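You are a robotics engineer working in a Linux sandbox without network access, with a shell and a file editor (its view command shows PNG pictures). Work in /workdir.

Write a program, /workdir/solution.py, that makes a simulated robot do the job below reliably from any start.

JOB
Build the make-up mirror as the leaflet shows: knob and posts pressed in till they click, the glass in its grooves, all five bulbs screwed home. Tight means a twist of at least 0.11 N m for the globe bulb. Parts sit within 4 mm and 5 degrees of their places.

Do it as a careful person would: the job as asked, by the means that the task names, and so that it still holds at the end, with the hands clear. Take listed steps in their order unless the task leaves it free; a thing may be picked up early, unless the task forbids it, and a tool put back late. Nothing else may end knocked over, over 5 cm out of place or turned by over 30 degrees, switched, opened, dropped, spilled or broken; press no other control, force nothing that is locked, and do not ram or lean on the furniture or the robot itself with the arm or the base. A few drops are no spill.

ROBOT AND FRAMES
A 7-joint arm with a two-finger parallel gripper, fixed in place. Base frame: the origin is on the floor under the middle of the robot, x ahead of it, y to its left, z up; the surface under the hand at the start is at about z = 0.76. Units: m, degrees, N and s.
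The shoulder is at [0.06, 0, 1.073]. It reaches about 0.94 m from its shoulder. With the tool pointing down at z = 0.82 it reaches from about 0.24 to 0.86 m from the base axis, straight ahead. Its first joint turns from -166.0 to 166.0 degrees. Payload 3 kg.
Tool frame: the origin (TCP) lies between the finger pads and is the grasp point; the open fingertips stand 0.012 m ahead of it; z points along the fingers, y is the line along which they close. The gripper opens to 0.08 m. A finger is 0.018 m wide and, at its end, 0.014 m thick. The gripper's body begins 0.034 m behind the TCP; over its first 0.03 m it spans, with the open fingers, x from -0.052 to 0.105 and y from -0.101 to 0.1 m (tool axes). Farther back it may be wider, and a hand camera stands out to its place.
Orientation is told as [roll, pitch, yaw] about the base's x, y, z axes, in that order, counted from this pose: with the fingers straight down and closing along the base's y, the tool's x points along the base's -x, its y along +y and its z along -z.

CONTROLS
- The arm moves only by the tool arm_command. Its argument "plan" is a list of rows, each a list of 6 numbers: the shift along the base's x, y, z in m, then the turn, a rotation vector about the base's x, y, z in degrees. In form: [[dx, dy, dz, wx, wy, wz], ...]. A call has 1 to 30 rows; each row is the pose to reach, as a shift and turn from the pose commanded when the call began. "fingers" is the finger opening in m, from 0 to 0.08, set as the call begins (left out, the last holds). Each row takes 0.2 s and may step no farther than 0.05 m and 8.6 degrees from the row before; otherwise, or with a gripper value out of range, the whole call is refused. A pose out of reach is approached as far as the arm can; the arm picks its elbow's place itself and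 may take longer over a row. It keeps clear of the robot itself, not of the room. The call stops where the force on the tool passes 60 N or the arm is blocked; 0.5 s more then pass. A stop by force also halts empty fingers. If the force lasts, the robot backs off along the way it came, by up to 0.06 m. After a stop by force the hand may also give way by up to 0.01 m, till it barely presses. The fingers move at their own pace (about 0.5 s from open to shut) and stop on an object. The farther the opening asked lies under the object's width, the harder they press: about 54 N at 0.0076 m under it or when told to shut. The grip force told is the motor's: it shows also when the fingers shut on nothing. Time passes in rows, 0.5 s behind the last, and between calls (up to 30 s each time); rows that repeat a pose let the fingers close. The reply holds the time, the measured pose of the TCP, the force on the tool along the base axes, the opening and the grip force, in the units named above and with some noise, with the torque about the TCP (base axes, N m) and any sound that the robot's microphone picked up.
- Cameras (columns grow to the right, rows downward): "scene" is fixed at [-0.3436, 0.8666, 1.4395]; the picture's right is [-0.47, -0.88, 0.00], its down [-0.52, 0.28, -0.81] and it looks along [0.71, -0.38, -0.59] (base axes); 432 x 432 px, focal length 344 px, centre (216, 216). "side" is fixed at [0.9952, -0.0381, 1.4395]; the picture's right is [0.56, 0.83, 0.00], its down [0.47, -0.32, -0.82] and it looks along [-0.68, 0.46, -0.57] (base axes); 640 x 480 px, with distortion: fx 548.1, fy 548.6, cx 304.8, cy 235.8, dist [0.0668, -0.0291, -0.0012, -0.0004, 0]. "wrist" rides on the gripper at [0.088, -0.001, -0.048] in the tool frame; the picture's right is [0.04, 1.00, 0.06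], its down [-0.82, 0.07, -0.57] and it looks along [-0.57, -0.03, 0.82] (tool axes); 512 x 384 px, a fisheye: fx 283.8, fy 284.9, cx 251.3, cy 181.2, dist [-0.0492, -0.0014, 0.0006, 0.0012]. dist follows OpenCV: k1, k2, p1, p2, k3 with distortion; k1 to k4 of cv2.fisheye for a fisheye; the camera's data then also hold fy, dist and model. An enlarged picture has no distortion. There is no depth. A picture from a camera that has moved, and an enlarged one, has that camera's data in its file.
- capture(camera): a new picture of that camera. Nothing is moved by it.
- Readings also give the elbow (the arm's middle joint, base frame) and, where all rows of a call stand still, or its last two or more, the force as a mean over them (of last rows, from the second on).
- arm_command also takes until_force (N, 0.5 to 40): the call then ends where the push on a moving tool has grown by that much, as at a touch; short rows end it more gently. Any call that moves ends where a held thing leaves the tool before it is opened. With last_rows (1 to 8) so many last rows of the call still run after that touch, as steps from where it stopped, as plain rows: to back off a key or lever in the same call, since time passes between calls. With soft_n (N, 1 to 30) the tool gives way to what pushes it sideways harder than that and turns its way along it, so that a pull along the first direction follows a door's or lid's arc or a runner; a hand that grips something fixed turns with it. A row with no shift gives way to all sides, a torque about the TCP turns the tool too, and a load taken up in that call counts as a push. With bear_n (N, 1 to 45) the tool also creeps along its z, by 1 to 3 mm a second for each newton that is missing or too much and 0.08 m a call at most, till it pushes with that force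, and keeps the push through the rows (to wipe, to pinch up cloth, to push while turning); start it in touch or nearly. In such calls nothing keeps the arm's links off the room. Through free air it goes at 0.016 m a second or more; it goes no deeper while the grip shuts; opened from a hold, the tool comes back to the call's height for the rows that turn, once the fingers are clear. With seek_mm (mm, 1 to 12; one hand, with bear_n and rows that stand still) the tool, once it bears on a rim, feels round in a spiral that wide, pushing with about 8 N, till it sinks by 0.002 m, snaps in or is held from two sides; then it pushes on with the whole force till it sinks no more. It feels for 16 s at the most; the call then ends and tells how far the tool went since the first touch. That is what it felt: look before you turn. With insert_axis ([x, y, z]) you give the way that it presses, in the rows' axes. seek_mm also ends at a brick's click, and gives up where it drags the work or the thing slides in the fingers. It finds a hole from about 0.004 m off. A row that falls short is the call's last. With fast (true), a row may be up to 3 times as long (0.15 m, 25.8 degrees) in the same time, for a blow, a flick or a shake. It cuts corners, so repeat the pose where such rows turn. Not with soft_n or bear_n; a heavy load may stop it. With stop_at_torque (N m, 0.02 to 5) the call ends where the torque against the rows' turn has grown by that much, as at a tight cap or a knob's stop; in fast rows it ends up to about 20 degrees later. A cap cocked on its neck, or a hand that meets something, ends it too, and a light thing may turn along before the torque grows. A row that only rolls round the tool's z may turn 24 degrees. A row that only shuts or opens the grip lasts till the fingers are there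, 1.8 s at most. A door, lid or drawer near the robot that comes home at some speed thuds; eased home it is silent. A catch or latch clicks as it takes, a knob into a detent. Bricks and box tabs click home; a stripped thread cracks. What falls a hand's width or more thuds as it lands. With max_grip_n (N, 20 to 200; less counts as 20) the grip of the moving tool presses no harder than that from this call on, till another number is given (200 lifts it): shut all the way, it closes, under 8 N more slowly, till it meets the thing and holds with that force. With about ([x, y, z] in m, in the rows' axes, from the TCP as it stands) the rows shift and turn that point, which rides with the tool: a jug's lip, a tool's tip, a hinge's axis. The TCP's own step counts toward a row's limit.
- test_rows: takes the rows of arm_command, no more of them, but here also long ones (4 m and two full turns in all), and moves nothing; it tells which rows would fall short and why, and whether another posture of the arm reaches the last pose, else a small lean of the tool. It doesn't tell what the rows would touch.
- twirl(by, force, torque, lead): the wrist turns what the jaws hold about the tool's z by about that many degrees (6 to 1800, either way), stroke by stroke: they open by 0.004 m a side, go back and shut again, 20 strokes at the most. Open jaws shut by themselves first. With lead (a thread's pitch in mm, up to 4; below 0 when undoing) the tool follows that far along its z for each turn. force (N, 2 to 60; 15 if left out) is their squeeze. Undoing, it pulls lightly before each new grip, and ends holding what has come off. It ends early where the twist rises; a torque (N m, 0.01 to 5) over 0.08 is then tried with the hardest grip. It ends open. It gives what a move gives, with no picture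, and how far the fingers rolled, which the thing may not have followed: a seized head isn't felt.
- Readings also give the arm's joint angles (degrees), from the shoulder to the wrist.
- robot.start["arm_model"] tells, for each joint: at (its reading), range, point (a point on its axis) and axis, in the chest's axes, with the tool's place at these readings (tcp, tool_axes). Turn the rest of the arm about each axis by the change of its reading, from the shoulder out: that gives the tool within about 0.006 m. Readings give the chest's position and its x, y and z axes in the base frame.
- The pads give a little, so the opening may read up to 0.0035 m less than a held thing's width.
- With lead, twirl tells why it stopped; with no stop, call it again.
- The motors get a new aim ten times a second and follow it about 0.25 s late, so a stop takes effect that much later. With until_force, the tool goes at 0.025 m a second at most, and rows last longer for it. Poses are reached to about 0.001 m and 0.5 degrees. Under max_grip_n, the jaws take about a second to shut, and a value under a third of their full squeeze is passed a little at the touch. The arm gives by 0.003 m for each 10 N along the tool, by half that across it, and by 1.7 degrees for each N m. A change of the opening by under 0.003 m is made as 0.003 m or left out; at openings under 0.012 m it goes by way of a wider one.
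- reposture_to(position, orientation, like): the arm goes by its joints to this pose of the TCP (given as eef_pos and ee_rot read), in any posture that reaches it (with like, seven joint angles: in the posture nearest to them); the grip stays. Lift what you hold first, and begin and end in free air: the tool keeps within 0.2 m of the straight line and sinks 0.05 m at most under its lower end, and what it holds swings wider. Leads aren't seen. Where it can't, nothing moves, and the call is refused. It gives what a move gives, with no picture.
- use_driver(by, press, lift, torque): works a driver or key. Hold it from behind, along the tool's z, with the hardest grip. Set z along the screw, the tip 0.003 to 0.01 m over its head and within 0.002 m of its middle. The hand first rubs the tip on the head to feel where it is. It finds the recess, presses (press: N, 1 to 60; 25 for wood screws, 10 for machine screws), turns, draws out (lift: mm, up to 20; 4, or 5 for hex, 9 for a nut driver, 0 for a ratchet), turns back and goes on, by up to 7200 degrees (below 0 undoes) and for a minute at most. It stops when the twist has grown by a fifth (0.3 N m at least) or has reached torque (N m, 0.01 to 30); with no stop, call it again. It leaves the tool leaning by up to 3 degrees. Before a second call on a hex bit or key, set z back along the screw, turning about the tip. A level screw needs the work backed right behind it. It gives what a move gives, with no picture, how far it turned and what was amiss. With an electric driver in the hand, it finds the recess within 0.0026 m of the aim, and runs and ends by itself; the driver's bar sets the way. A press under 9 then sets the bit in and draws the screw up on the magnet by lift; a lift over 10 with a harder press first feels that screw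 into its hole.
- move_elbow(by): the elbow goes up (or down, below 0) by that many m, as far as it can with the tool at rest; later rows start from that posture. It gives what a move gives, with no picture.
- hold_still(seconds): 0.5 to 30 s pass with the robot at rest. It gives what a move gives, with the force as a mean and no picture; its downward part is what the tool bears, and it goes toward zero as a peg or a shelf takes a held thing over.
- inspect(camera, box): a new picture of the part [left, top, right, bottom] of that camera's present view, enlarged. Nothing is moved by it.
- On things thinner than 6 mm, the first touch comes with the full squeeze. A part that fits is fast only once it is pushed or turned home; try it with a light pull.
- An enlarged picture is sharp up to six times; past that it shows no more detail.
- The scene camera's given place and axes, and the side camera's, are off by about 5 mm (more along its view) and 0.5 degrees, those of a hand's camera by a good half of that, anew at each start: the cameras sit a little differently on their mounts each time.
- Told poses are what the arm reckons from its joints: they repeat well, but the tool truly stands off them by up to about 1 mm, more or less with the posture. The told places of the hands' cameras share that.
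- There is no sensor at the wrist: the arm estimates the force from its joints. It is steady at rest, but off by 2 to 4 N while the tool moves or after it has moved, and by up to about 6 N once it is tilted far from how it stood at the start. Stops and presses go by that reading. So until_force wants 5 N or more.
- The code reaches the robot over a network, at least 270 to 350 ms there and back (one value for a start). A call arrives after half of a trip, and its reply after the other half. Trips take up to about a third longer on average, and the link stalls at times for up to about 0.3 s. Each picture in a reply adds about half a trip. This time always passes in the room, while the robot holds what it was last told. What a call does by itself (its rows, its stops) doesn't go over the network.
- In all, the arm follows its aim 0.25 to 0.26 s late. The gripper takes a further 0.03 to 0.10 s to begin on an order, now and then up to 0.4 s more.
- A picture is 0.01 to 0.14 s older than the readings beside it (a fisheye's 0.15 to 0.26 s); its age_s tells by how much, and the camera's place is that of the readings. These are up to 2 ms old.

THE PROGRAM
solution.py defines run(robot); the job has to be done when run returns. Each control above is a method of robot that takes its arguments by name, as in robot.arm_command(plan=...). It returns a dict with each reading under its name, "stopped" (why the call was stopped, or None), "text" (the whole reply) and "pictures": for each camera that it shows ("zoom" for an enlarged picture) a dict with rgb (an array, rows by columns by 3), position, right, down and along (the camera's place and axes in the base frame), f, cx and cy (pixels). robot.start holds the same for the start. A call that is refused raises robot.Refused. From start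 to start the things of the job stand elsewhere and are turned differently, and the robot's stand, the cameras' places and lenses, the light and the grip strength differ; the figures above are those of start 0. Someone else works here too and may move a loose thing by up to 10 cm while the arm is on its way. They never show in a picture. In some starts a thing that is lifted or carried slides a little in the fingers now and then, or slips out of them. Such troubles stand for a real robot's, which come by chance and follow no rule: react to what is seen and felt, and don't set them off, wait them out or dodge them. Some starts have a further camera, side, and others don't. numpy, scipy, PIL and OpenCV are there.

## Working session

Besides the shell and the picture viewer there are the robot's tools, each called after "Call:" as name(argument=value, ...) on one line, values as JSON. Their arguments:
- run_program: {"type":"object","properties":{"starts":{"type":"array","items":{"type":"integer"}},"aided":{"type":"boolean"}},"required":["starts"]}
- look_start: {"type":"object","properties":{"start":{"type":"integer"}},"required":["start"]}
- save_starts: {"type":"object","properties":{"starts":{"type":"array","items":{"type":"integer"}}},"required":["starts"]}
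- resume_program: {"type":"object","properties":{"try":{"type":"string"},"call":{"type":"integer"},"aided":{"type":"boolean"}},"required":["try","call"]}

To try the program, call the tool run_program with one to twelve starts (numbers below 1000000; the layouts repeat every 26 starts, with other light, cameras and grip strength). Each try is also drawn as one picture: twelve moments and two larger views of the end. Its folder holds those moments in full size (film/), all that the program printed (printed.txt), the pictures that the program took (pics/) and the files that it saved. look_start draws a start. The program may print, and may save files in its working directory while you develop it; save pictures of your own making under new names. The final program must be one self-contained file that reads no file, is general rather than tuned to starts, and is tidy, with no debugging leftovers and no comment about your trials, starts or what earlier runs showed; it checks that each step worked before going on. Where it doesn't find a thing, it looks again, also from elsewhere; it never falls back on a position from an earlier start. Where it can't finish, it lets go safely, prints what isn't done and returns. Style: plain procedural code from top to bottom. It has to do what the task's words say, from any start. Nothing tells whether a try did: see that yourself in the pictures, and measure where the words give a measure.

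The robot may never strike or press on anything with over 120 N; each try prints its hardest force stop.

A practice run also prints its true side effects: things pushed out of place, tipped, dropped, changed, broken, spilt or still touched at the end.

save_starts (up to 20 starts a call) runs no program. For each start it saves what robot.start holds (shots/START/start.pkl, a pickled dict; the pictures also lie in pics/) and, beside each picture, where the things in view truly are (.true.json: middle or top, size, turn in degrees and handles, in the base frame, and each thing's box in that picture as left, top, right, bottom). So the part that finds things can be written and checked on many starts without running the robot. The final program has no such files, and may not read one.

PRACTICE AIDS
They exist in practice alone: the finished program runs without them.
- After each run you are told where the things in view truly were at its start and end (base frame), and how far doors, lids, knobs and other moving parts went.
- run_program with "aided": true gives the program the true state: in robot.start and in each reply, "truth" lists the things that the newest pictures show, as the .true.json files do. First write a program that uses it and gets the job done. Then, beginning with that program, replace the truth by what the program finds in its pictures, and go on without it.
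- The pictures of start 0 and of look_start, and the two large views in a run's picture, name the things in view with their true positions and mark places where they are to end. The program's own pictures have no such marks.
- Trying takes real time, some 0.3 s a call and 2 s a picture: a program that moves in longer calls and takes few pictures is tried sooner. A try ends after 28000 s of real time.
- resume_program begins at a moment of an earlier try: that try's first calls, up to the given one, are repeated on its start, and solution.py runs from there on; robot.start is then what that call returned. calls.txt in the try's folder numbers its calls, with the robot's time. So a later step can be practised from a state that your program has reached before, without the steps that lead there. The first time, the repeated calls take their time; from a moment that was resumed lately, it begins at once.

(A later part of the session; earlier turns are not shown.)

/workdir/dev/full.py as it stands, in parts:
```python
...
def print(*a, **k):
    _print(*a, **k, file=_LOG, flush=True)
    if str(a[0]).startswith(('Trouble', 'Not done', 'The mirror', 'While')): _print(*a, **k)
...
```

```bash
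cd /workdir && cat dev/rec.py dev/full.py dev/resume.py dev/off.py dev/ed.py dev/build.py
```

```text
# ---- dev recorder
import pickle as _pk, time as _time
class Rec:
    def __init__(s, robot):
        s.r = robot; s.start = robot.start; s.Refused = robot.Refused; s.log = []; s.t0=_time.time()
    def __getattr__(s, name):
        def call(**kw):
            try: out = getattr(s.r, name)(**kw)
            except s.Refused as e:
                s.log.append((name, kw, {'refused': str(e)})); raise
            o = dict(out)
            if o.get('pictures'):
                o['pictures'] = {k: dict(p, rgb=cv2.imencode('.png', p['rgb'])[1]) for k, p in o['pictures'].items()}
            s.log.append((name, kw, o))
            return out
        return call
    def save(s):
        _pk.dump((s.start, s.log), open('log.pkl', 'wb'))
np.set_printoptions(precision=2, suppress=True, linewidth=200)
def loc(pose, ref=None):
    l = compose(inverse(ref or PLACE['base']), pose)
    return '(%.1f %.1f %.1f | %.1f %.1f %.1f)' % (*(l[0] * 1000 / KIT['scale']), *swing(EZ, l[1][:, 2])[:2], heading(levelled(l)[1][:, 0]))
def checkpoint(tag):
    r = ARM['robot']
    if r is None: return
    st = dict(ARM={k: v for k, v in ARM.items() if k != 'robot'}, KIT=dict(KIT), PLACE=dict(PLACE))
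    st['ARM']['lens'] = dict(ARM['lens'], rgb=np.zeros((384, 512, 0), np.uint8), tone=None)
    n = sum('refused' not in o for _, _, o in r.log) + globals().get('CALL0', 0)
    _pk.dump(st, open('ck_%d.pkl' % n, 'wb'))
    t = [o['time_s'] for _, _, o in r.log if 'time_s' in o]
    print('== %s: call %d, t %.0f, real %.0f' % (tag, n, t[-1] if t else 0, _time.time() - r.t0))
SHOWN = [0]
def show(name, views, found, drawing):
    if not isinstance(ARM['robot'], Rec): return
    ims = []
    for v in views[-3:]:
        im = np.ascontiguousarray(v['rgb'][..., ::-1])
        P, _ = edges_in(v, drawing, found[0], screens_but(name))
        for u in project(v, P): cv2.circle(im, tuple(int(x) for x in u * 16), 14, (0, 255, 0), -1, cv2.LINE_AA, 4)
        ims.append(cv2.resize(im, (512, 512))[::-1, ::-1])
    SHOWN[0] += 1
    cv2.imwrite('f%03d_%s_%02d.jpg' % (SHOWN[0], name.replace(' ', ''), found[1] * 100), np.hstack(ims))
def snap_shot(tag):
    if not globals().get('SNAP'): return
    p = compose(ARM['pose'], ARM['grip'])
    v = close_view(p[0], 0.05)
    SHOWN[0] += 1
    cv2.imwrite('f%03d_%s.jpg' % (SHOWN[0], tag), v['rgb'][::-1, ::-1, ::-1])
def resume(robot, blob):
    import base64, zlib
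    st = _pk.loads(zlib.decompress(base64.b64decode(blob)))
    ARM.update(st['ARM'], robot=robot); KIT.update(st['KIT']); PLACE.update(st['PLACE']); KIT.setdefault('failed', [])
    if 'eef_pos' in robot.start: print('resumed; pose off', (np.array(robot.start['eef_pos']) - ARM['pose'][0]) * 1000)

def vs_truth(name, pose):
    r = ARM['robot']
    T = [t for _, _, o in getattr(r, 'log', [])[-3:] for t in (o.get('truth') or []) if t['name'].endswith(kind_of(name)) and 'centre' in t]
    if not T: return ''
    c = on_part(pose, {'base': 20.1, 'knob': 9.2, 'post': 77.5, 'glass': 60, 'rail': 18.1, 'bulb': -10.5}[kind_of(name)] * EZ)
    t = min(T[::-1], key=lambda t: length(t['centre'] - c))
    return 'truth-est %s tilt %d/%.0f' % (np.round((t['centre'] - c) * 1000, 1), t['tilt'], tilt_of(pose[1][:, 2]))
def truth_now(*names, cam='scene'):
    T = ARM['robot'].capture(camera=cam).get('truth') or []
    return ' '.join('%s%s y%d t%d' % (t['name'].split()[-1], (np.array(t['centre']) * 1000).astype(int), t['yaw'], t['tilt']) for t in T if t['name'].split()[-1] in names)
def spin_truth():
    T=ARM['robot'].log[-1][2].get('truth') or []
    r=[t for t in T if t['name'].endswith('rail')]; b=[t for t in T if t['name'].endswith('bulb')]
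    if not (r and b): return ''
    b=min(b,key=lambda t:length(t['centre']-ARM['pose'][0]))
    return 'rail %d rel %d off %s'%(r[0]['yaw'],wrapped(b['yaw']-r[0]['yaw']),np.round((b['centre']-ARM['pose'][0])*1000))
_run = run
_print = print
_LOG = open('dev.txt', 'w')
def print(*a, **k):
    _print(*a, **k, file=_LOG, flush=True)
    if str(a[0]).startswith(('Trouble', 'Not done', 'The mirror', 'While')): _print(*a, **k)
def run(robot):
    robot = Rec(robot)
    try: _run(robot)
    finally:
        robot.save(); checkpoint('end')
# usage: python dev/resume.py runs/012_start0 CALL 'python statements'   -> builds solution.py
import sys,zlib,base64,os
d,n,code=sys.argv[1:4]
blob=base64.b64encode(zlib.compress(open(f'/workdir/{d}/ck_{n}.pkl','rb').read())).decode()
body=''.join('        '+l+'\n' for l in code.split('\n'))
open('/workdir/tmp/x.py','w').write(f"SNAP=1\nCALL0={n}\nBLOB='{blob}'\ndef run(robot):\n    robot=Rec(robot)\n    resume(robot,BLOB)\n    try:\n{body}    finally:\n        robot.save()\n")
os.system('cd /workdir && python dev/build.py dev/rec.py tmp/x.py')
# offline helpers: exec this
import sys,pickle,glob,time,types
sys.path.insert(0,'/workdir/dev')
import build
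open('/workdir/tmp/cur.py','w').write(build.src)
exec(compile(build.src,'/workdir/tmp/cur.py','exec'))
from mont import mont
from lst import things
np.set_printoptions(precision=2,suppress=True,linewidth=200)
def fake(start): wake(types.SimpleNamespace(start=start))
def shot(s):
    st=pickle.load(open(f'/workdir/shots/{s}/start.pkl','rb')); fake(st); return st
def load(name):
    f=sorted(glob.glob(f'/workdir/runs/{name}/log.pkl'))[-1]
    st,log=pickle.load(open(f,'rb'))
    for n,k,o in log:
        for p in (o.get('pictures') or {}).values(): p['rgb']=cv2.imdecode(p['rgb'],1)
    return st,log
def views_of(name):
    """all views of a run, and the union of truths (first seen)"""
    st,log=load(name); fake(st); V=[]; T=list(st.get('truth',[]))
    for i,(n,k,o) in enumerate(log):
        if 'eef_pos' in o: note(o)
        for c,p in (o.get('pictures') or {}).items():
            v=make_view(p,k.get('camera')=='wrist'); v.update(call=i+1,tool=ARM['pose'],width=ARM['width'],truth=o.get('truth')); V.append(v)
        for t in o.get('truth') or []:
            if not any(t['name']==u['name'] and length(np.subtract(t.get('centre',0),u.get('centre',0)))<0.01 for u in T): T.append(t)
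    return V,T
bgr=lambda v:np.ascontiguousarray(v['rgb'][...,::-1])
def draw(v,items,scale=1,im=None,screens=()):
    if im is None: im=cv2.resize(bgr(v),None,fx=scale,fy=scale,interpolation=cv2.INTER_CUBIC)
    for d,pose in items:
        P,_=edges_in(v,d,pose,screens)
        for u in project(v,P): cv2.circle(im,tuple(int(x) for x in ((u+.5)*scale-.5)*16),10,(0,255,0),-1,cv2.LINE_AA,4)
    return im
def crop(v,items,point,r,size=256,gamma=1):
    u=project(v,point); h=v['focal'][0]*r/length(point-eye_of(v)[0]); k=size/2/h
    im=cv2.warpAffine(bgr(v),np.array([[k,0,size/2-k*u[0]],[0,k,size/2-k*u[1]]]),(size,size),flags=cv2.INTER_CUBIC)
    if gamma!=1: im=(255*(im/255.)**gamma).astype(np.uint8)
    for d,pose in items:
        P,_=edges_in(v,d,pose,())
        for q in (project(v,P)-u)*k+size/2: cv2.circle(im,tuple(int(x) for x in q*16),10,(0,255,0),-1,cv2.LINE_AA,4)
    return np.ascontiguousarray(im[::-1,::-1])
def tr(T,n): return [t for t in T if t['name'].endswith(n)]
def tpose(t): return np.array([*t['centre'][:2],t['foot_top_z'][0]]),turn(t['yaw']*EZ)
SETS=['011_start%d'%s for s in (0,1,2,3,4)]+['010_start5']+['011_start%d'%s for s in (7,10,11,13,17,18)]
def setup(n):
    V,T=views_of(n)
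    KIT['scale'],ARM['mount'],B=pickle.load(open('/workdir/tmp/cal.pkl','rb'))[n]
    B=(B[0],turn(heading(B[1][:,0])*EZ))
    return V,T,B,V[0:12:3]+V[12:17]
exec(open('/workdir/dev/rec.py').read())
def state(run,n):
    st=pickle.load(open(f'/workdir/runs/{run}/ck_{n}.pkl','rb')); ARM['mount']=st['ARM']['mount']; KIT.update(st['KIT']); PLACE.update(st['PLACE'])
def dimfit(items,p,sig,reaches=(1,.7,.5,.4,.3,.3)):
    """items(p) -> list of (view, drawing, pose); drawings must keep their point count for small changes"""
    p=np.array(p,float); p0=p.copy(); sig=np.array(sig,float)
    def pts(p,eyes=None):
        o=[];E=[]
        for k,(v,d,pose) in enumerate(items(p)):
            eye=eyes[k] if eyes else (eye_of(v)[0]-pose[0])@pose[1]/(KIT['scale']*MM); e=d(eye); E.append(eye)
            o.append((v,on_part(pose,e[:,:3]),e[:,3:]@pose[1].T))
        return o,E
    for r in reaches:
        A,E=pts(p); D=[pts(p+np.eye(len(p))[i]*sig[i]*1e-5,E)[0] for i in range(len(p))]; R=[]
        for k,(v,P,Wy) in enumerate(A):
            s=in_sight(v,P); sd,off,gr,cl=search_edges(v,P[s],Wy[s],r)
            R.append(np.c_[np.array([((d[k][1]-P)[s]*sd).sum(1)*1e8 for d in D]).T,off,cl/(.1+gr**2)])
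        R=np.vstack(R); J,off,cl=R[:,:-2],R[:,-2],R[:,-1]; d=np.zeros(len(p))
        for _ in range(6):
            e=J@d-off; w=cl/(1+(e/(.3*r))**2); d=np.linalg.solve(J.T*w@J+np.eye(len(p)),J.T*w@off-(p-p0)/sig)
        p=p+d*sig
    return p,np.sqrt((w*e*e).sum()/w.sum())
def views2(name,start=None):
    st,log=load(name); fake(st if 'arm_model' in st and 'wrist' in st.get('pictures',{}) else pickle.load(open('/workdir/shots/%d/start.pkl'%(int(name.split('start')[1])%26),'rb'))); V=[]
    for i,(n,k,o) in enumerate(log):
        if 'eef_pos' in o: note(o)
        for c,p in (o.get('pictures') or {}).items():
            v=make_view(p,k.get('camera')=='wrist'); v.update(call=i+1,tool=ARM['pose'],width=ARM['width'],truth=o.get('truth')); V.append(v)
    return V
def st(n):
    a,k,p=pickle.load(open('/workdir/tmp/st_%s.pkl'%n,'rb'))
    for t,u in ((ARM,a),(KIT,k),(PLACE,p)): t.clear(); t.update(u)
    ARM['robot']=None; KIT.setdefault('failed',[])
STS=(0,1,2,3,4,5,7,10,11,13,17,18)
tl=lambda g: 'none' if g is None else loc((g[0],g[1]@TOOL_DOWN)).split('|')[1]
import re
def held_views(run,kind):
    """(name, checkpoint state, in-hand views, pose by the pick's grip) for each pick of a kind in a run"""
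    V=views2(run)
    for name,ck in re.findall(r'== (%s[ \d]*) held: call (\d+)'%kind,open(f'/workdir/runs/{run}/printed.txt').read()):
        S=pickle.load(open(f'/workdir/runs/{run}/ck_{ck}.pkl','rb')); state(run,ck); grip=S['ARM']['grip']
        skip={'glass':4,'rail':4,'bulb':3}.get(kind,2)
        vs=[v for v in V if v['call']>int(ck)][skip:skip+len(SPOTS[kind])]
        if vs and not vs[0]['model']: yield name,S,vs,compose(vs[0]['tool'],grip)
def hand_views(run,kind):
    """in-hand picture sets of a run: (name, views, true pose-ish dict); found as runs of len(SPOTS) zooms while a thing of the kind is gripped"""
    st,log=load(run); V={v['call']:v for v in views2(run)}; cks=sorted(int(f.split('_')[-1][:-4]) for f in glob.glob(f'/workdir/runs/{run}/ck_*.pkl')); state(run,cks[0]); n=len(SPOTS[kind])
    for c in V:
        if all(c+j in V for j in range(n)) and c-1 not in V and V[c]['width']<.006 and c+n not in V: yield [V[c+j] for j in range(n)]
def ck(run,n):
    S=pickle.load(open(f'/workdir/runs/{run}/ck_{n}.pkl','rb'))
    for t,u in ((ARM,'ARM'),(KIT,'KIT'),(PLACE,'PLACE')): t.clear(); t.update(S[u])
    ARM['robot']=None; KIT.setdefault('failed',[])
def why(pose,laden=None):
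    """which obstacle limits a pose"""
    laden=bool(ARM['held']) if laden is None else laden
    out={}
    for name,pts in [('room',KIT['room'])]+[(n,on_part(p,skin_of(kind_of(n)))) for n,p in PLACE.items() if n!=ARM['held']]:
        out[name]=round(float(leeway([pose],ARM['width'],cKDTree(pts),laden)[0]),1)
    k=min(out,key=out.get)
    return k,out[k],'slack %.0f'%postures([pose])[1][0]
def sub(f,a,b):
    p='/workdir/src/'+f+'.py'; s=open(p).read(); assert s.count(a)==1,(f,a[:60],s.count(a)); open(p,'w').write(s.replace(a,b))
def func(f,name,new):
    """replaces a top-level function"""
    import re
    p='/workdir/src/'+f+'.py'; s=open(p).read(); a=s.index('def %s('%name); m=re.search(r'\n\n\n',s[a:]); b=a+m.start()+1 if m else len(s)
    open(p,'w').write(s[:a]+new.strip('\n')+'\n'+s[b:] if new else s[:a]+s[b+2:])
import sys,glob,re
src='\n\n'.join(open(f).read() for f in sorted(glob.glob('/workdir/src/*.py')))
if __name__=='__main__':
    a=sys.argv[1:]
    if '--final' in a:
        a.remove('--final'); src=''.join(l for l in src.splitlines(True) if not l.rstrip().endswith('#D'))
    for f in a: src+='\n\n'+open(f).read()
    open('/workdir/solution.py','w').write(src)
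    compile(src,'solution.py','exec')
```

```bash
cd /workdir && cat src/f_move.py src/g_find.py; cp -r src bak/src_7
```

```text
# ------------------------------------------------------------------ keeping clear

# The arm as balls, in mm: how far behind the TCP or the wrist, how far aside, and the radius.
WRIST = [(120, 49), (150, 49), (185, 54), (220, 56), (260, 58)]
FOREARM = [(0, -10, 64), (0, 40, 62), (0, 90, 64), (70, 80, 58), (130, 35, 88), (210, 10, 80), (290, 0, 85)]


def obstacles(*skipped):
    skins = [on_part(pose, skin_of(kind_of(name))) for name, pose in PLACE.items()
             if name not in (ARM['held'], *skipped)]
    return cKDTree(np.vstack([KIT['room'], *skins]))


def box_gaps(points, middles, halves):
    """For each box, the distance to the nearest point; below zero where one lies inside."""
    if not len(points):
        return np.full(len(middles), np.inf)
    over = np.abs(points[:, None] - middles) - halves
    return (np.linalg.norm(np.maximum(over, 0), axis=2) + np.minimum(over.max(2), 0)).min(0)


def beside_board(points):
    """How far points lie outside the board's outline, in mm."""
    local = (points - PLACE['board'][0]) @ PLACE['board'][1] / (KIT['scale'] * MM)
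    return (np.abs(local[..., :2]) - BOARD[:2]).max(-1)


def floor_at(point):
    return PLACE['board'][0][2] - BOARD[2] * MM * (beside_board(point) > 0)


def leeway(poses, widths, around, laden=False):
    """For each tool pose the room that is left, in mm; a joint near its limit counts alike."""
    angles, slack = postures(poses)
    joints, spins, tcp, tool = linkage(angles)
    balls = [(tcp - back * MM * tool[:, :, 2], radius) for back, radius in WRIST]
    balls += [(joints[:, 5] + (aside * spins[:, 5] - back * spins[:, 4]) * MM, radius)
              for back, aside, radius in FOREARM]
    room = np.min([around.query(middle, distance_upper_bound=0.15)[0] / MM - radius
                   for middle, radius in balls], axis=0)
    room = np.minimum(room, np.minimum(2 * slack - 6, 30))
    for index in np.flatnonzero(room > 0):
        position, axes = poses[index]
        middles, halves = hand_blocks(np.broadcast_to(widths, len(poses))[index]).swapaxes(0, 1)
        spare = np.where(np.arange(len(middles)) < 6, 0, 4)
        lowest = (position[2] - floor_at(position)) / MM + middles @ axes[2] - halves @ np.abs(axes[2])
        points = (around.data - position) @ axes / MM
        points = points[(np.abs(points - [30, 0, -64]) < [120, 133, 106]).all(1)]
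        by_fingers = points[(np.abs(points[:, 0]) < 40) & (np.abs(points[:, 1]) < 80)]
        gaps = np.r_[box_gaps(by_fingers, middles[:6], halves[:6]),
                     box_gaps(points[points[:, 2] < -5], middles[6:], halves[6:])]
        gaps -= np.clip(gaps / 2, 0, spare)
        room[index] = min(room[index], gaps.min(), 3 * (lowest - 2 * spare - 0.7).min())
        if laden:
            middle, box_axes, half = box_of(ARM['held'], compose(poses[index], ARM['grip']))
            room[index] = min(room[index], box_gaps((around.data - middle) @ box_axes, [0], [half])[0] / MM)
    return room


def roomiest(routes, around, ends):
    """The first of some routes that leaves all the room wanted, or else the best, and the share
    of that room that it leaves. Less is wanted near the ends, given with their own room."""
    best = None, -np.inf
    for stops in routes:
        poses = [pose for leg in zip(stops, stops[1:]) for pose in path(*leg, 0.015, eased=False)]
        wanted = np.array([min(25, *(room - 1 + 0.1 * length(pose[0] - end[0]) / MM for end, room in ends))
                           for pose in poses])
        least = np.minimum(wanted, min(4, *(room - 1 for _, room in ends))) - 2
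        shares = (leeway(poses, ARM['width'], around, bool(ARM['held'])) - least) / (wanted - least)
        best = best_of([best, (stops, shares.min())])
        if best[1] > 0.8:
            break
    return best


def way_up(pose, height, around, ends):
    """The stops from a pose up to a height: straight up, or first aside where something overhangs."""
    rise = height - pose[0][2]
    if rise < 0.01:
        return [pose]
    starts = [[pose]] + [[pose, shifted(pose, far * turn(yaw * EZ)[:, 0] + min(up, rise) * EZ)]
                         for far, up in ((0.025, 0.04), (0.05, 0.04), (0.07, 0.01)) for yaw in range(0, 360, 30)]
    routes = ([*stops, within_reach((np.r_[stops[-1][0][:2], height], pose[1]))] for stops in starts)
    return roomiest(routes, around, ends)[0]


def routes_to(goal, around, ends):
    start = ARM['aim']
    if length((goal[0] - start[0])[:2]) < 0.12:
        yield [start, goal]
    for height in PLACE['board'][0][2] + np.arange(0.2, 0.45, 0.06):
        yield way_up(start, height, around, ends) + way_up(goal, height, around, ends)[::-1]


def travel(goal):
    """Goes to a pose in free air, straight or over the things in between."""
    around, ends = obstacles(), [ARM['aim'], goal]
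    ends = list(zip(ends, leeway(ends, ARM['width'], around, bool(ARM['held']))))
    stops, share = roomiest(routes_to(goal, around, ends), around, ends)
    if share < 0.8 or len(stops) > 4: print('   travel: share %.2f ends %.1f %.1f, %d stops' % (share, ends[0][1], ends[1][1], len(stops)))  #D
    if share < 0:
        raise RuntimeError('there is no clear way')
    for stop in stops[1:]:
        if not glide(stop):
            raise RuntimeError('the arm was stopped on its way')
        raise_elbow()


def go_and_see(name, points, axes, distance):
    """Brings the camera to where it sees these points of a part, with the tool's axes and the
    distance as near to the given ones as it can."""
    points = np.reshape(points, (-1, 3))
    middle, screens = points.mean(0), screens_but(name)
    upright = turn(swing(axes[:, 2], -EZ)) @ axes
    outward = turn(20 * np.cross(-EZ, unit(middle - ARM['shoulder'])))
    poses, costs = [], []
    for number, gaze in enumerate([[0, -32, 0], [0, -16, 0], *([aside, -30, 0] for aside in (15, -15, 38, -38))]):
        for yaw, farther in grid(range(-180, 180, 20), [0, 0.05, 0.1, 0.17]).reshape(-1, 2):
            sight, turned = ARM['camera'][0] + (distance + farther) * turn(gaze)[:, 2], turn(yaw * EZ)
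            for rank, tool in enumerate((turned @ axes, turned @ upright, outward @ turned @ upright)):
                poses.append((middle - tool @ sight, tool))
                hidden = 1 - in_sight(view_from(poses[-1]), points, screens).mean()
                costs.append(abs(yaw) / 40 + farther * 25 + (number > 0) * 0.4 + rank * 0.7 + 8 * hidden)
    around = obstacles()
    for batch in np.array_split(np.argsort(costs), 18):
        for index, room in zip(batch, leeway([poses[k] for k in batch], ARM['width'], around,
                                             bool(ARM['held']))):
            if room > 15:
                return travel(poses[index])
    raise RuntimeError(f'there is no place to see the {name} from')
# ------------------------------------------------------------------ finding things

def tealness(rgb):
    red, green, blue = np.moveaxis(rgb.astype(np.float32), -1, 0)
    return (np.minimum(green, 1.15 * blue) - red) / (green + red + 20)


def rough_board(views):
    """Where the teal board lies, with its y away from the robot, or None."""
    step = 8 * MM
    ground = grid(np.arange(-0.6, 1.3, step), np.arange(-1.3, 1.3, step), [TABLE_HEIGHT])[:, :, 0]
    teal = np.zeros(ground.shape[:2], np.float32)
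    for view in views:
        shade = np.clip(sample(tealness(view['rgb']), project(view, ground)), -0.1, 0.1)
        teal += shade * in_sight(view, ground) / 0.1
    spots = grid(np.arange(-58, 59), np.arange(-58, 59), [0])[:, :, 0] * step / MM
    within_reach = np.linalg.norm(ground[..., :2], axis=-1) < 0.9
    found = []
    for yaw in range(0, 180, 2):
        outside = (np.abs(spots @ turn(yaw * EZ))[..., :2] - BOARD[:2]).max(-1)
        inner, outer = (outside < 0) & (outside > -40), (outside > 0) & (outside < 40)
        match = cv2.filter2D(teal, -1, inner / inner.sum() - outer / outer.sum()) * within_reach
        found.append((match.max(), yaw, ground.reshape(-1, 3)[match.argmax()]))
    match, yaw, middle = max(found)
    away = turn(yaw * EZ)[:, 1] @ middle > 0
    return (middle, turn((yaw if away else yaw - 180) * EZ)) if match > 0.7 else None


def look_for_board():
    """Finds the board in the fixed cameras' pictures, or else by looking round with the hand."""
    views = [wide_view(camera) for camera in ARM['robot'].start['pictures']]
    here = ARM['aim']
    for yaw in (30, 60, 0, -40, -80, 0):
        board = rough_board(views)
        if board:
            PLACE['board'] = board
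            return
        if not glide(spun(shifted(here, (TABLE_HEIGHT + 0.4 - here[0][2]) * EZ), yaw, ARM['shoulder']), 0.02):
            break
        views.append(wide_view())
    raise LookupError('the work board is not to be seen')


def edge_map(views, points, screens):
    """The edges that the pictures show on a level plane: two layers for the run of the level
    ones, and one for those that stand upright."""
    total, weights = 0, 0.7
    for view in views:
        steep = unit(eye_of(view)[0] - points)[..., 2]
        tables = (project(view, points), in_sight(view, points, screens) * np.clip(steep, 0, 1) ** 2,
                  unit(np.dstack(np.gradient(steep))))
        pixels, weight, rays = (cv2.resize(table.astype(np.float32), None, fx=5, fy=5) for table in tables)
        tone = cv2.GaussianBlur(sample(view['tone'], pixels), (0, 0), 0.7)
        slope = cv2.Sobel(tone, -1, 0, 1, scale=0.25) + 1j * cv2.Sobel(tone, -1, 1, 0, scale=0.25)
        run = -(slope ** 2).sum(2)
        run *= weight / (np.abs(run) + 0.3)
        upright = run * (rays[..., 0] - 1j * rays[..., 1]) ** 2
        total, weights = total + np.array([run.real, run.imag, upright.real]), weights + weight
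    return ndimage.gaussian_filter(total / weights, (0, 0.8, 0.8))


def candidates(views, drawing, area, half_size, yaws, count, screens=()):
    """The upright poses in a level area at which a drawing matches best."""
    step, scale = 1.5 * MM, KIT['scale'] * MM
    ground = grid(*(np.arange(-n, n + 1) for n in np.round(np.divide(half_size, 5 * step))), [0])
    ground = area[0] + 5 * step * ground[:, :, 0] @ area[1].T
    level, upright = drawing(np.array([0.01, 0.01, 1e4])), drawing(np.array([500, 500, 1e4]))
    level, upright = level[np.abs(level[:, 5]) < 0.1], upright[np.abs(upright[:, 5]) > 0.9]
    # An edge that runs on beyond the part's ends belongs to something else and counts against it.
    beyond = np.ptp(level[:, 0]) * np.eye(6)[0]
    votes = np.r_[np.repeat([-0.5, 1, -0.5], len(level)), np.ones(len(upright))]
    level = np.vstack([level - beyond, level, level + beyond])
    edges = np.vstack([level, upright])
    layers = np.r_[(level[:, 2].max() - level[:, 2]) // 8, -1 - upright[:, 2] // 40]
    maps = {layer: edge_map(views, ground + edges[layers == layer, 2].mean() * scale * EZ, screens)
            for layer in set(layers)}
    if len(upright):
        maps[-1] = np.mean([maps.pop(layer) for layer in set(layers[layers < 0])], axis=0)
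    best, best_yaw = -1, 0
    for yaw in yaws:
        cells = np.round(edges[:, :3] @ turn(yaw * EZ).T * scale / step).astype(int)[:, :2]
        doubled, half = np.radians(2 * (heading(edges[:, 3:]) + yaw)), np.abs(cells).max(0)
        runs, match = [votes * np.cos(doubled), votes * np.sin(doubled), votes], 0
        for layer, channel in [(layer, k) for layer in maps for k in ((2,) if layer < 0 else (0, 1))]:
            stencil, chosen = np.zeros(2 * half + 1), np.maximum(layers, -1) == layer
            np.add.at(stencil, tuple((cells + half)[chosen].T), runs[channel][chosen])
            match = match + cv2.filter2D(maps[layer][channel], -1, stencil)
        best, best_yaw = np.maximum(best, match), np.where(match > best, yaw, best_yaw)
    peaks = np.argwhere(best == ndimage.maximum_filter(best, 9))
    peaks = peaks[np.argsort(-best[tuple(peaks.T)])[:count]]
    return [compose(area, (np.r_[peak - (np.array(best.shape) - 1) / 2, 0] * step,
                           turn(best_yaw[tuple(peak)] * EZ))) for peak in peaks]


def surface_points(views):
    """Points on patterned surfaces, from pictures that were taken close to each other."""
    eye, axes = eye_of(views[0])
    spread = grid(np.linspace(-0.66, 0.66, 80), np.linspace(-0.86, 0.86, 104))[..., ::-1]
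    angle = np.linalg.norm(spread, axis=-1, keepdims=True)
    rays = np.dstack([spread * np.sinc(angle / np.pi), np.cos(angle)]) @ axes.T
    patterns = [view['tone'] - cv2.GaussianBlur(view['tone'], (0, 0), 4) for view in views]
    nearness, costs = np.linspace(0.05, 4.5, 110), []
    for near in nearness:
        first, *others = (sample(pattern, cv2.resize(project(view, eye + rays / near), None, fx=4, fy=4))
                          for view, pattern in zip(views, patterns))
        costs.append(cv2.blur(sum((other - first) ** 2 for other in others).sum(2), (8, 8))[2::4, 2::4])
    costs = np.array(costs)
    best = costs.argmin(0)
    rival = np.where(np.abs(np.arange(len(costs))[:, None, None] - best) > 4, costs, np.inf).min(0)
    contrast = cv2.blur(sum(slope ** 2 for slope in np.gradient(first, axis=(0, 1))).sum(2), (4, 4))[2::4, 2::4]
    sure = (rival > 2 * costs.min(0) + 0.02) & (contrast > 0.2 * ndimage.maximum_filter(contrast, 5))
    agree = sum(np.roll(sure, step, (0, 1)) & (np.abs(np.roll(best, step, (0, 1)) - best) <= 1)
                for step in grid(range(-1, 2), range(-1, 2)).reshape(-1, 2).astype(int))
    return (eye + rays / nearness[best][..., None])[sure & (agree >= 3)]


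def colour_at(views, point, screens):
    colours = [sample(view['rgb'], project(view, point)[None, None])[0, 0]
               for view in views if in_sight(view, point, screens)]
    return np.median(colours, axis=0) if len(colours) > 1 else np.zeros(3)


def right_colour(kind, views, pose, screens):
    """Bulbs are white; the knob and the posts are brass."""
    red, green, blue = colour_at(views, box_of(kind, pose)[0], screens)
    if kind == 'bulb':
        return min(red, green, blue) > max(40, 0.68 * max(red, green, blue))
    return kind not in ('knob', 'post') or red > 1.3 * blue


def aim_bulb(views, middle, screens):
    """A bulb's pose round its globe's middle."""
    poses = [(middle, turn(yaw * EZ) @ turn(tilt * EY)) for yaw in range(0, 360, 15) for tilt in (70, 90)]
    if middle[2] - PLACE['board'][0][2] > 28 * MM:
        poses.append((middle, LEVEL))
    for reaches, kept in (((3, 2), 5), ((2, 1.5, 1), 1)):
        finds = [fit(views, bulb_edges, pose, [0.5, 0.5, 0.5, 8, 8, 12], reaches, screens=screens)
                 for pose in poses]
        poses = [pose for pose, _ in ranked(views, bulb_edges, finds, screens)[:kept]]
    return poses[0]


def find_parts(views, kind, count):
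    """The poses of so many parts of a kind on and round the board or in open seats, or of fewer."""
    yaws = {'glass': range(180), 'rail': range(180), 'post': range(0, 180, 10)}.get(kind, [0])
    drawing, heights, play = DRAWINGS[kind], [0], [4, 4, 0.5, 0, 0, 5]
    if kind == 'post':  # it may stick part way up in its holder
        heights, play = [0, 8], [4, 4, 2, 0, 0, 5]
    if kind == 'bulb':
        drawing, heights, play = globe_edges, [12, 19, 30, 40], [5, 5, 8, 0, 0, 0]
    screens, finds = screens_but(), []
    for height in heights:
        area = on_part(PLACE['board'], [50, 30, height]), PLACE['board'][1]
        for pose in candidates(views, drawing, area, (0.6, 0.33), yaws, 24, screens):
            turns = (0, 90) if kind == 'post' else (0,)
            finds += [fit(views, drawing, spun(pose, yaw), play, (4, 3, 2, 1.5), screens=screens)
                      for yaw in turns]
    for point in vacant(kind) * (kind == next_step()):
        finds.append(fit(views, drawing, seat_at(point), [1] * 6, (4, 3, 2, 1.5), screens=screens))
    poses = []
    for pose, match in sorted(finds, key=lambda found: -found[1]):
        apart = all(length(pose[0] - other[0]) > 0.025 for other in poses)
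        if apart and len(poses) <= count and right_colour(kind, views, pose, screens): print('%s%.2f' % (kind[0] if len(poses) < count else '/', match), end=' ')  #D
        if apart and len(poses) == count and right_colour(kind, views, pose, screens): break  #D
        if len(poses) < count and match > 0.36 and apart and right_colour(kind, views, pose, screens):
            poses.append(aim_bulb(views, pose[0], screens) if kind == 'bulb' else pose)
    return poses


def move_mirror(pose):
    """Takes a new pose of the base, and moves all the fitted parts with it."""
    change = compose(pose, inverse(PLACE['base']))
    for part in KIT['fitted']:
        PLACE[part] = compose(change, PLACE[part])


def find_base(views):
    """Finds the mirror base and with it the board's height, the kit's size and the mount."""
    finds = []
    for height in range(-14, 23, 6):
        area = shifted(PLACE['board'], height * MM * EZ)
        for pose in candidates(views, base_edges, area, (0.36, 0.27), range(-44, 45, 2), 2):
            pose, match = fit(views, base_edges, pose, [10, 10, 10, 0, 0, 3], (6, 5, 4, 3, 2, 2, 1.5),
                              calibrate=True)
            finds.append(((pose, KIT['scale'], ARM['mount']), match))
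            KIT['scale'], ARM['mount'] = 1.0, np.zeros(6)
    found, match = best_of(finds)
    print('   base %.2f' % match, found[1:])  #D
    if match < 0.4:
        raise LookupError('the mirror base is not to be seen')
    PLACE['base'], KIT['scale'], ARM['mount'] = found


def find_mirror(views):
    """Finds the base again, with all that is fitted to it."""
    pose, match = best_of(
        fit(views, base_edges, pose, [5, 5, 0, 0, 0, 3], (4, 3, 2, 1.5, 1))
        for pose in candidates(views, base_edges, PLACE['base'], (0.3, 0.25), range(-88, 89, 2), 6))
    print('   mirror', loc(pose), '%.2f' % match)  #D
    if match < 0.3:
        raise LookupError('the mirror is not to be seen')
    move_mirror(pose)


def find_board(views):
    rough = np.r_[PLACE['board'][0][:2], PLACE['base'][0][2]], PLACE['board'][1]
    PLACE['board'] = best_of(fit(views, board_edges, (on_part(rough, [*shift, 0]), rough[1]),
                                 [20, 20, 0, 0, 0, 3], (16, 12, 8, 5, 3, 2))
                             for shift in grid([-15, 0, 15], [-8, 8]).reshape(-1, 2))[0]


def calibrate(wide_views):
    """Measures the base closely from all sides, with the hand tilted each way."""
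    base, views = PLACE['base'], []
    middle, yaw = on_part(base, BASE[2] * EZ), heading(base[1][:, 1])
    for about, pitch, roll in ((175, 30, 0), (90, 10, 0), (0, 10, -28), (0, -18, 0), (0, 10, 28), (-70, 10, 0)):
        go_and_see('base', on_part(base, [*HOLES, SHAFT]), tool_axes(yaw + about, pitch, roll), 0.28)
        views.append(close_view(middle, 0.14))
    before = KIT['scale'], ARM['mount']
    pose, match = fit(views + wide_views, base_edges, base, [10, 10, 10, 0, 0, 3],
                      (4, 3, 2, 2, 1.5, 1, 1, 0.7, 0.5), screens=screens_but('base'), calibrate=True)
    print('   calibrate %.2f' % match, KIT['scale'], ARM['mount'], pose[0] * 1000)  #D
    if match < 0.45:
        KIT['scale'], ARM['mount'] = before
        raise RuntimeError('the mirror base could not be measured')
    PLACE['base'], KIT['measured'] = pose, True


def map_room(sets):
    """Notes the surfaces off the board. What rises out of the pictures is taken to go on upward,
    and the unseen space high up behind the board counts as occupied."""
    points = np.vstack([surface_points(views) for views in sets])
    points = points[cKDTree(points).query(points, 5)[1]].mean(1)
    heights, beside = (points[:, 2] - PLACE['board'][0][2]) / MM, beside_board(points)
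    chosen = (heights > 12) & (beside > 12) & (beside < 350)
    tall = points[chosen & (heights > 240)][::3]
    unseen = grid(range(-600, 801, 30), range(240, 361, 40), range(620, 801, 30)).reshape(-1, 3)
    KIT['room'] = np.vstack([points[chosen], *(tall + 0.03 * k * EZ for k in range(1, 8)),
                             on_part(PLACE['board'], unseen)])


def scan_table(offset):
    """Pictures of the work from its front, in sets of three for depth, and from its back."""
    board, sets, views = PLACE['board'], [], []
    yaw, height = heading(board[1][:, 1]), 360 if ARM['held'] else 310
    for x in (400, 180, -40, -260):
        station = within_reach((on_part(board, [x + offset, -175, height]), tool_axes(yaw, -10)))
        travel(station)
        sets.append([wide_view()])
        for shift in ([-20, 0, 45], [-50, 0, 0]):
            glide(shifted(station, board[1] @ shift * MM))
            sets[-1].append(wide_view())
    map_room(sets)
    for x in (-270, -100, 70, 240, 410):
        stations = [within_reach((on_part(board, [x + offset, y, height]), tool_axes(yaw + 180, 15)))
                    for y in (60, 30, 0, -40, -80)]
        travel(stations[np.argmax(np.minimum(leeway(stations, ARM['width'], obstacles()), 17))])
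        views.append(wide_view())
    return sets, [views[0] for views in sets] + views


def find_loose_parts(views):
    loose = [name for name in PARTS if name not in KIT['fitted'] and name != ARM['held']]
    for name in loose:
        PLACE.pop(name, None)
    for kind in ('glass', 'rail', 'post', 'bulb', 'knob'):
        names = [name for name in loose if kind_of(name) == kind]
        if names:
            PLACE.update(zip(names, find_parts(views, kind, len(names))))
    for name in loose_parts():
        for point in vacant(kind_of(name)):
            if length(PLACE[name][0] - seat_at(point)[0]) < 8 * MM:
                note_fitted(name, point)


def survey():
    """Looks over the whole table, each time from slightly other places, and notes all parts."""
    KIT.update(surveys=KIT['surveys'] + 1, surveyed=False)
    if not KIT['measured']:
        look_for_board()
    sets, views = scan_table((-50, 0, 50)[KIT['surveys'] % 3])
    if KIT['measured']:
        find_mirror(views)
    else:
        find_base(views)
        find_board(views)
        for names in (['glass'], ['post 1', 'post 2']):
            PLACE.update(zip(names, find_parts(views, kind_of(names[0]), len(names))))
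        calibrate(views)
    find_board(views)
    find_loose_parts(views)
    map_room(sets)
    parts = np.vstack([on_part(pose, skin_of(kind_of(name))) for name, pose in PLACE.items()])
    KIT['room'] = KIT['room'][cKDTree(parts).query(KIT['room'])[0] > 18 * MM]
    missed, KIT['missing'] = KIT['missing'], [name for name in PARTS if name not in PLACE]
    if len(KIT['missing']) > len(missed):
        raise LookupError('not to be seen: ' + ', '.join(KIT['missing']))
    KIT['surveyed'] = True
```

```bash
cd /workdir && awk '/== bulb 2 in socket/,/== bulb . fast/' runs/030_start9/dev.txt | cut -c1-200 | head -30; grep '^==' runs/030_start9/dev.txt | tr '\n' ';' | cut -c1-1500
```

```text
== bulb 2 in socket: call 307, t 672, real 1335
   twirl 108 0.06 z 985.7 [ 0.6  0.7 -1.8] None 108.0 -14.1 w 49 t 680 rail 136 rel 38 off [  0.   0. -14.]
   twirl 108 0.06 z 985.4 [ 0.  -0.8 -1. ] None 108.0 -11.4 w 50 t 694 rail 136 rel -70 off [  0.   0. -14.]
   twirl 108 0.06 z 984.5 [ 0.4 -0.9  0.2] None 108.0 -10.1 w 49 t 709 rail 136 rel -179 off [  0.   0. -15.]
   twirl 108 0.06 z 983.4 [-1.  -0.4  0.3] None 108.0 -10.0 w 49 t 723 rail 136 rel 73 off [  0.  -0. -14.]
   twirl 108 0.06 z 982.7 [-0.5 -0.4 -1.1] None 108.0 -9.6 w 49 t 737 rail 136 rel -36 off [ -1.  -0. -14.]
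   twirl 108 0.06 z 981.9 [ 0.  -0.6 -0.7] None 108.0 -9.1 w 49 t 752 rail 136 rel -144 off [ -0.  -0. -14.]
   twirl 108 0.06 z 981.9 [ 1.1 -0.2 -0.6] None 108.0 -11.0 w 50 t 775 rail 136 rel 109 off [  0.  -1. -15.]
   twirl 108 0.06 z 980.7 [ 0.6  0.1 -1.2]  to the torque asked for 64.0 -17.2 w 49 t 796 rail 136 rel 8 off [ -0.   0. -15.]
   twirl 6 0.135 z 980.7 [ 0.3 -0.8 -1. ] None 6.0 -11.6 w 50 t 802 rail 136 rel 2 off [ -0.   0. -15.]
   twirl 6 0.135 z 980.7 [0.8 0.5 0. ] None 6.0 -6.0 w 49 t 808 rail 136 rel -4 off [ -0.   0. -15.]
   twirl 6 0.135 z 981.0 [-0.1 -1.1 -2. ]  to the torque asked for 0.0 -1.5 w 49 t 822 rail 130 rel -3 off [  0.   1. -15.]
   rail (0.3 -12.5 1.0 | 0.0 -0.0 -6.6) 0.91
   offset bulb 2 (0.2 -0.2 1.2 | 0.7 0.3 -0.0) 0.89 truth-est [ 0.   0.1 -1.8] tilt 0/1
== bulb 2 fast: call 335, t 825, real 1472
== knob held: call 75, t 179, real 607;== knob fast: call 98, t 213, real 661;== post 2 held: call 112, t 259, real 764;== post 2 fast: call 134, t 286, real 811;== post 1 held: call 153, t 355, real 921;== post 1 fast: call 175, t 381, real 967;== glass held: call 192, t 434, real 1032;== glass fast: call 223, t 480, real 1104;== rail held: call 236, t 526, real 1170;== rail fast: call 260, t 565, real 1229;== bulb 2 held: call 280, t 622, real 1289;== bulb 2 in socket: call 307, t 672, real 1335;== bulb 2 fast: call 335, t 825, real 1472;== bulb 4 held: call 349, t 871, real 1543;== bulb 4 in socket: call 372, t 908, real 1585;== bulb 4 fast: call 401, t 1063, real 1756;== bulb 1 held: call 416, t 1110, real 1812;== bulb 1 in socket: call 441, t 1155, real 1866;== bulb 1 fast: call 469, t 1293, real 2012;== bulb 5 held: call 488, t 1349, real 2057;== bulb 5 in socket: call 513, t 1393, real 2105;== bulb 5 fast: call 542, t 1546, real 2272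;== bulb 3 held: call 556, t 1585, real 2309;== bulb 3 in socket: call 578, t 1621, real 2348;== bulb 3 fast: call 606, t 1783, real 2534;== end: call 609, t 1794, real 2538;
```

```bash
cd /workdir && python dev/resume.py runs/030_start9 307 "screw_in(ARM['aim'])
checkpoint('seated')
for k in range(7):
    r=ARM['robot'].twirl(by=6,force=5,torque=.125,lead=PITCH); note(r); print(r['stopped'],r['fingers rolled'],r['time_s'],ARM['joints'][6],ARM['torque'],spin_truth())
    if r['stopped']: print(r['text'][:900]); break"
```

```text
(no output)
```

Call:
resume_program(try="030_start9", call=307, aided=true)

```text
start 9: the program ran to its end; ended at 815 s after 25 calls; force stops 0; side effects: the hand isn't clear of mir bulb2; picture: runs/032_start9/film.png
truly, at the start (base frame, m): mirror base middle [0.403, 0.605, 0.788], turned -44.0 degrees; mirror glass middle [0.151, 0.712, 0.827], turned 175.0 degrees; bulb rail middle [0.489, 0.329, 0.786], turned -44.0 degrees; dimmer knob middle [0.149, 0.627, 0.777], turned 81.0 degrees; grooved post middle [0.301, 0.747, 0.844], turned 136.0 degrees; grooved post middle [0.55, 0.509, 0.844], turned 136.0 degrees; globe bulb middle [0.68, 0.315, 0.776], turned 49.0 degrees; globe bulb middle [0.58, 0.375, 0.782], turned 171.0 degrees; globe bulb middle [0.225, 0.569, 0.782], turned 100.0 degrees; globe bulb middle [0.728, 0.412, 0.781], turned -45.0 degrees; globe bulb middle [0.635, 0.507, 0.781], turned 60.0 degrees; face wash tube cap middle [0.748, 0.309, 0.796], turned 134.0 degrees
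truly, at the end (base frame, m): mirror base middle [0.397, 0.603, 0.788], turned -49.0 degrees; mirror glass middle [0.412, 0.617, 0.855], turned 131.0 degrees; bulb rail middle [0.412, 0.617, 0.935], turned 131.0 degrees; dimmer knob middle [0.375, 0.583, 0.805], turned 75.0 degrees; grooved post middle [0.354, 0.683, 0.852], turned 131.0 degrees; grooved post middle [0.471, 0.55, 0.852], turned 131.0 degrees; globe bulb middle [0.68, 0.315, 0.776], turned 49.0 degrees; globe bulb middle [0.58, 0.375, 0.782], turned 171.0 degrees; globe bulb middle [0.339, 0.701, 0.966], turned 128.0 degrees; globe bulb middle [0.728, 0.412, 0.781], turned -45.0 degrees; globe bulb middle [0.635, 0.507, 0.781], turned 60.0 degrees; teal work board middle [0.371, 0.571, 0.776], turned -44.0 degrees; make-up mirror leaflet middle [0.574, 0.87, 1.055], turned -40.0 degrees; upper vanity chest drawer middle [0.577, 0.873, 0.867], slid to 0.0 (shut 0.0, open 0.15); lower vanity chest drawer middle [0.577, 0.873, 0.796], slid to 0.0 (shut 0.0, open 0.15); vanity chest middle [0.596, 0.895, 0.947], turned 50.0 degrees
truly, parts that move: upper vanity chest drawer slides from 0 (shut) to 150 (open) mm: 0 at the start, 0 to 0 on the way, 0 at the end; lower vanity chest drawer slides from 0 (shut) to 150 (open) mm: 0 at the start, 0 to 0 on the way, 0 at the end; swing mirror turns from -15 (shut) to 18 (open) degrees: 0 at the start, 0 to 0 on the way, 0 at the end
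resumed; pose off [-0.2 -0.2 -0.1]
   twirl 108 0.06 z 985.8 [-0.5 -1.9 -1.8] None 108.0 -14.0 w 49 t 681 rail 136 rel 38 off [  0.  -1. -14.]
   twirl 108 0.06 z 985.3 [ 1.9 -0.7 -1.2] None 108.0 -11.2 w 49 t 695 rail 136 rel -70 off [  1.   0. -14.]
   twirl 108 0.06 z 984.7 [ 0.1 -1.  -0.4] None 108.0 -9.9 w 50 t 709 rail 136 rel -178 off [ -0.  -1. -15.]
   twirl 108 0.06 z 983.3 [ 0.  -1.5  0.1] None 108.0 -9.2 w 49 t 724 rail 136 rel 74 off [  0.  -0. -14.]
   twirl 108 0.06 z 982.8 [-0.6 -0.3 -0.3] None 108.0 -9.3 w 49 t 738 rail 136 rel -35 off [ -1.   0. -14.]
   twirl 108 0.06 z 981.7 [ 0.2 -0.4 -0.8] None 108.0 -9.4 w 49 t 753 rail 136 rel -144 off [ -0.  -1. -14.]
   twirl 108 0.06 z 981.3 [ 0.  -0.1  0. ] None 108.0 -8.9 w 49 t 768 rail 136 rel 108 off [ -0.  -1. -14.]
   twirl 108 0.06 z 981.0 [-0.6 -0.1 -0.8]  to the torque asked for 64.0 -19.6 w 50 t 790 rail 136 rel 10 off [ -0.  -1. -15.]
== seated: call 329, t 790, real 108
None 6.0 795.3 -14.1 [ 0.02 -0.07  0.29] rail 136 rel 4 off [ -0.  -1. -15.]
None 6.0 801.3 -8.6 [ 0.09 -0.19  0.28] rail 136 rel -2 off [ -1.  -1. -15.]
the twist at the wrist rose to the torque asked for 0.0 814.5 -3.6 [ 0.17 -0.06 -0.11] rail 131 rel -3 off [  0.  -1. -15.]
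time_s: 814.5
eef_pos: [0.3389, 0.7017, 0.9811]
ee_rot: [0.2, -0.2, 76.9]
ft_force: [-0.7, -0.1, -0.7]
mean force: [-0.65, -0.27, -0.65]
ft_torque: [0.17, -0.06, -0.11]
width: 0.0492
finger_force: 0.0
joint angles: [58.5, 44.6, 15.2, 66.7, -11.1, 69.9, -3.6]
elbow: [0.1871, 0.249, 1.2419]
chest position: [0.0001, 0.0001, 1.073]
chest axes: [[1.0, 0.0, 0.0], [0.0, 1.0, 0.0], [0.0, 0.0, 1.0]]
fingers rolled: 0.0
strokes: 2
stopped: the twist at the wrist rose to the torque asked for
```

```bash
cd /workdir && ls runs/030_start9/film | tail -5; python -c "
import cv2
im=cv2.imread('runs/030_start9/film.png'); print(im.shape)
cv2.imwrite('tmp/v.png', im[im.shape[0]*45//100:])"
```

```text
07_822s.png
08_1079s.png
09_1338s.png
10_1563s.png
11_1794s.png
(1000, 1280, 3)
```

View /workdir/tmp/v.png

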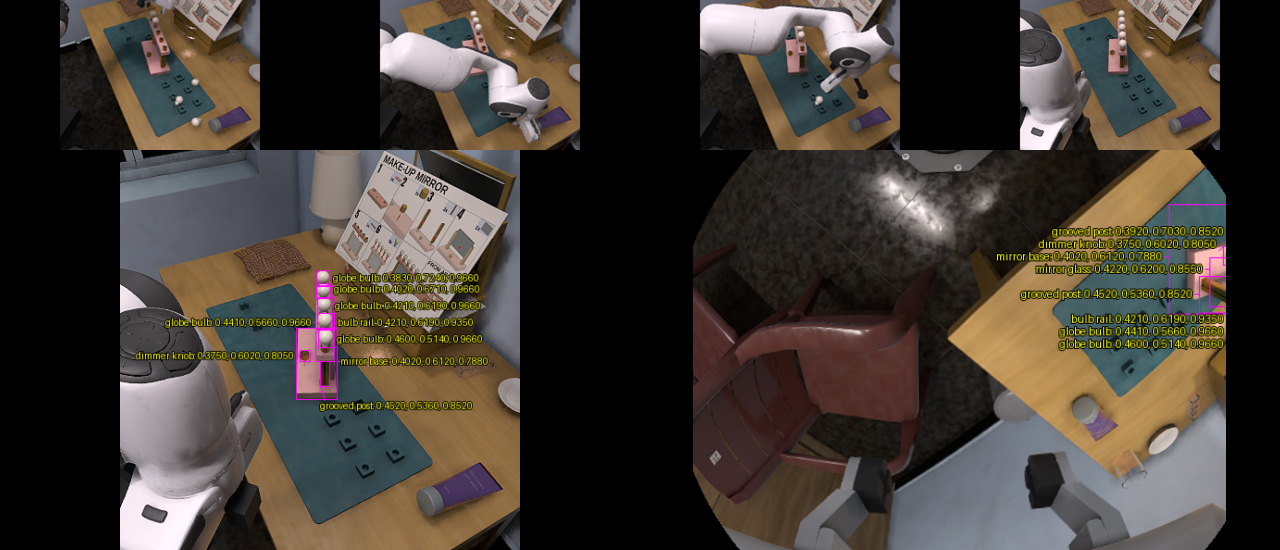

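```bash
cd /workdir && for r in runs/030_*; do echo -n "$r: "; python - "$r" <<'E'
import sys,re
t=open(sys.argv[1]+'/dev.txt').read()
out=[]
for blk in re.findall(r'in socket:.*?fast:',t,re.S):
    L=[l for l in blk.split('\n') if 'twirl' in l]
    rel=[re.search(r'rail (-?\d+) rel (-?\d+)',l) for l in L]
    n=sum('twirl 6 ' in l for l in L)
    a,b=rel[-n-1],rel[-1]
    out.append('%d:%s>%s s%s'%(n,a and a.group(2),b and b.group(2),a and b and int(b.group(1))-int(a.group(1))))
print(' | '.join(out))
E
done
```

```text
runs/030_start1: 2:-10>-23 s0 | 2:1>-13 s0 | 2:11>-3 s0 | 2:29>15 s0 | 2:-57>-72 s0
runs/030_start10: 3:-65>-78 s-3 | 2:-94>-100 s-6 | 3:-96>-108 s-5 | 3:-28>-38 s-6 | 3:-24>-36 s-5
runs/030_start11: 2:101>88 s0 | 2:-132>-145 s0 | 2:73>59 s0 | 2:-61>-75 s0 | 2:52>38 s0
runs/030_start13: 
runs/030_start14: 2:-137>-147 s0 | 3:-159>-175 s0 | 3:-101>-121 s0 | 3:150>138 s0 | 3:-72>-85 s0
runs/030_start15: 2:103>94 s0 | 2:93>83 s0 | 2:14>7 s1 | 2:131>124 s-1 | 2:67>59 s-1
runs/030_start16: 2:147>140 s0 | 2:-140>-147 s0 | 3:-136>-147 s0 | 2:-148>-157 s0
runs/030_start17: 2:-89>-96 s0 | 2:-131>-139 s0 | 2:84>75 s0 | 3:173>161 s0 | 2:108>100 s0
runs/030_start8: 2:71>63 s0 | 2:-23>-27 s-1 | 2:20>11 s0 | 2:44>38 s0 | 2:-56>-61 s-1
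runs/030_start9: 3:8>-3 s-6 | 3:75>62 s-6 | 2:10>0 s-2 | 3:15>5 s-7 | 3:0>-12 s-5
```

```bash
cd /workdir && python dev/resume.py runs/032_start9 329 "for X in (.07,.09,.11,.135,.16,.2,.25,.3,.4,.6):
    r=ARM['robot'].twirl(by=6,force=12,torque=X,lead=PITCH); note(r); print(X,r['stopped'],r['fingers rolled'],r['strokes'],r['time_s'],ARM['joints'][6],spin_truth())"; grep 'twirl 6 ' runs/030_start1/dev.txt | cut -c1-170 | head -4;  grep 'twirl 6 ' runs/030_start14/dev.txt | cut -c1-170 | head -8
```

```text
   twirl 6 0.135 z 983.2 [-0.1 -0.9  0.1] None 6.0 -87.6 w 51 t 837 rail -52 rel -15 off [ -1.   0. -14.]
   twirl 6 0.135 z 983.2 [ 0.3 -0.8 -2.3]  to the torque asked for 0.0 -81.4 w 51 t 850 rail -51 rel -23 off [ -1.   0. -14.]
   twirl 6 0.135 z 983.6 [ 0.  -0.8 -0.1] None 6.0 -89.3 w 51 t 1136 rail -51 rel -4 off [  0.  -0. -15.]
   twirl 6 0.135 z 983.5 [-0.1 -1.  -0.7]  to the torque asked for 0.0 -82.4 w 51 t 1150 rail -51 rel -13 off [  0.   1. -15.]
   twirl 6 0.135 z 978.5 [-1.4  0.5 -0.1] None 6.0 -1.7 w 51 t 746 rail 142 rel -143 off [  0.  -0. -15.]
   twirl 6 0.135 z 978.5 [-0.3  1.5  0.2]  to the torque asked for 0.0 3.6 w 51 t 760 rail 142 rel -147 off [  0.   0. -15.]
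   twirl 6 0.135 z 979.3 [-0.5  0.5 -0.1] None 6.0 -10.5 w 51 t 987 rail 142 rel -165 off [  0.   1. -15.]
   twirl 6 0.135 z 979.3 [-0.9  0.2 -0.5] None 6.0 -4.6 w 51 t 992 rail 142 rel -171 off [  0.   1. -15.]
   twirl 6 0.135 z 979.1 [ 0.  -0.4 -1.4]  to the torque asked for 0.0 0.7 w 51 t 1006 rail 142 rel -175 off [  0.   2. -15.]
   twirl 6 0.135 z 978.3 [-1.2  0.8  0.7] None 6.0 -14.3 w 51 t 1223 rail 142 rel -107 off [  0.   0. -14.]
   twirl 6 0.135 z 978.3 [-0.6  1.5  0.7] None 6.0 -8.6 w 51 t 1229 rail 142 rel -113 off [ -1.   0. -14.]
   twirl 6 0.135 z 978.2 [-0.8  0.5  1. ]  to the torque asked for 0.0 -1.0 w 51 t 1243 rail 142 rel -121 off [ -1.   1. -14.]
```

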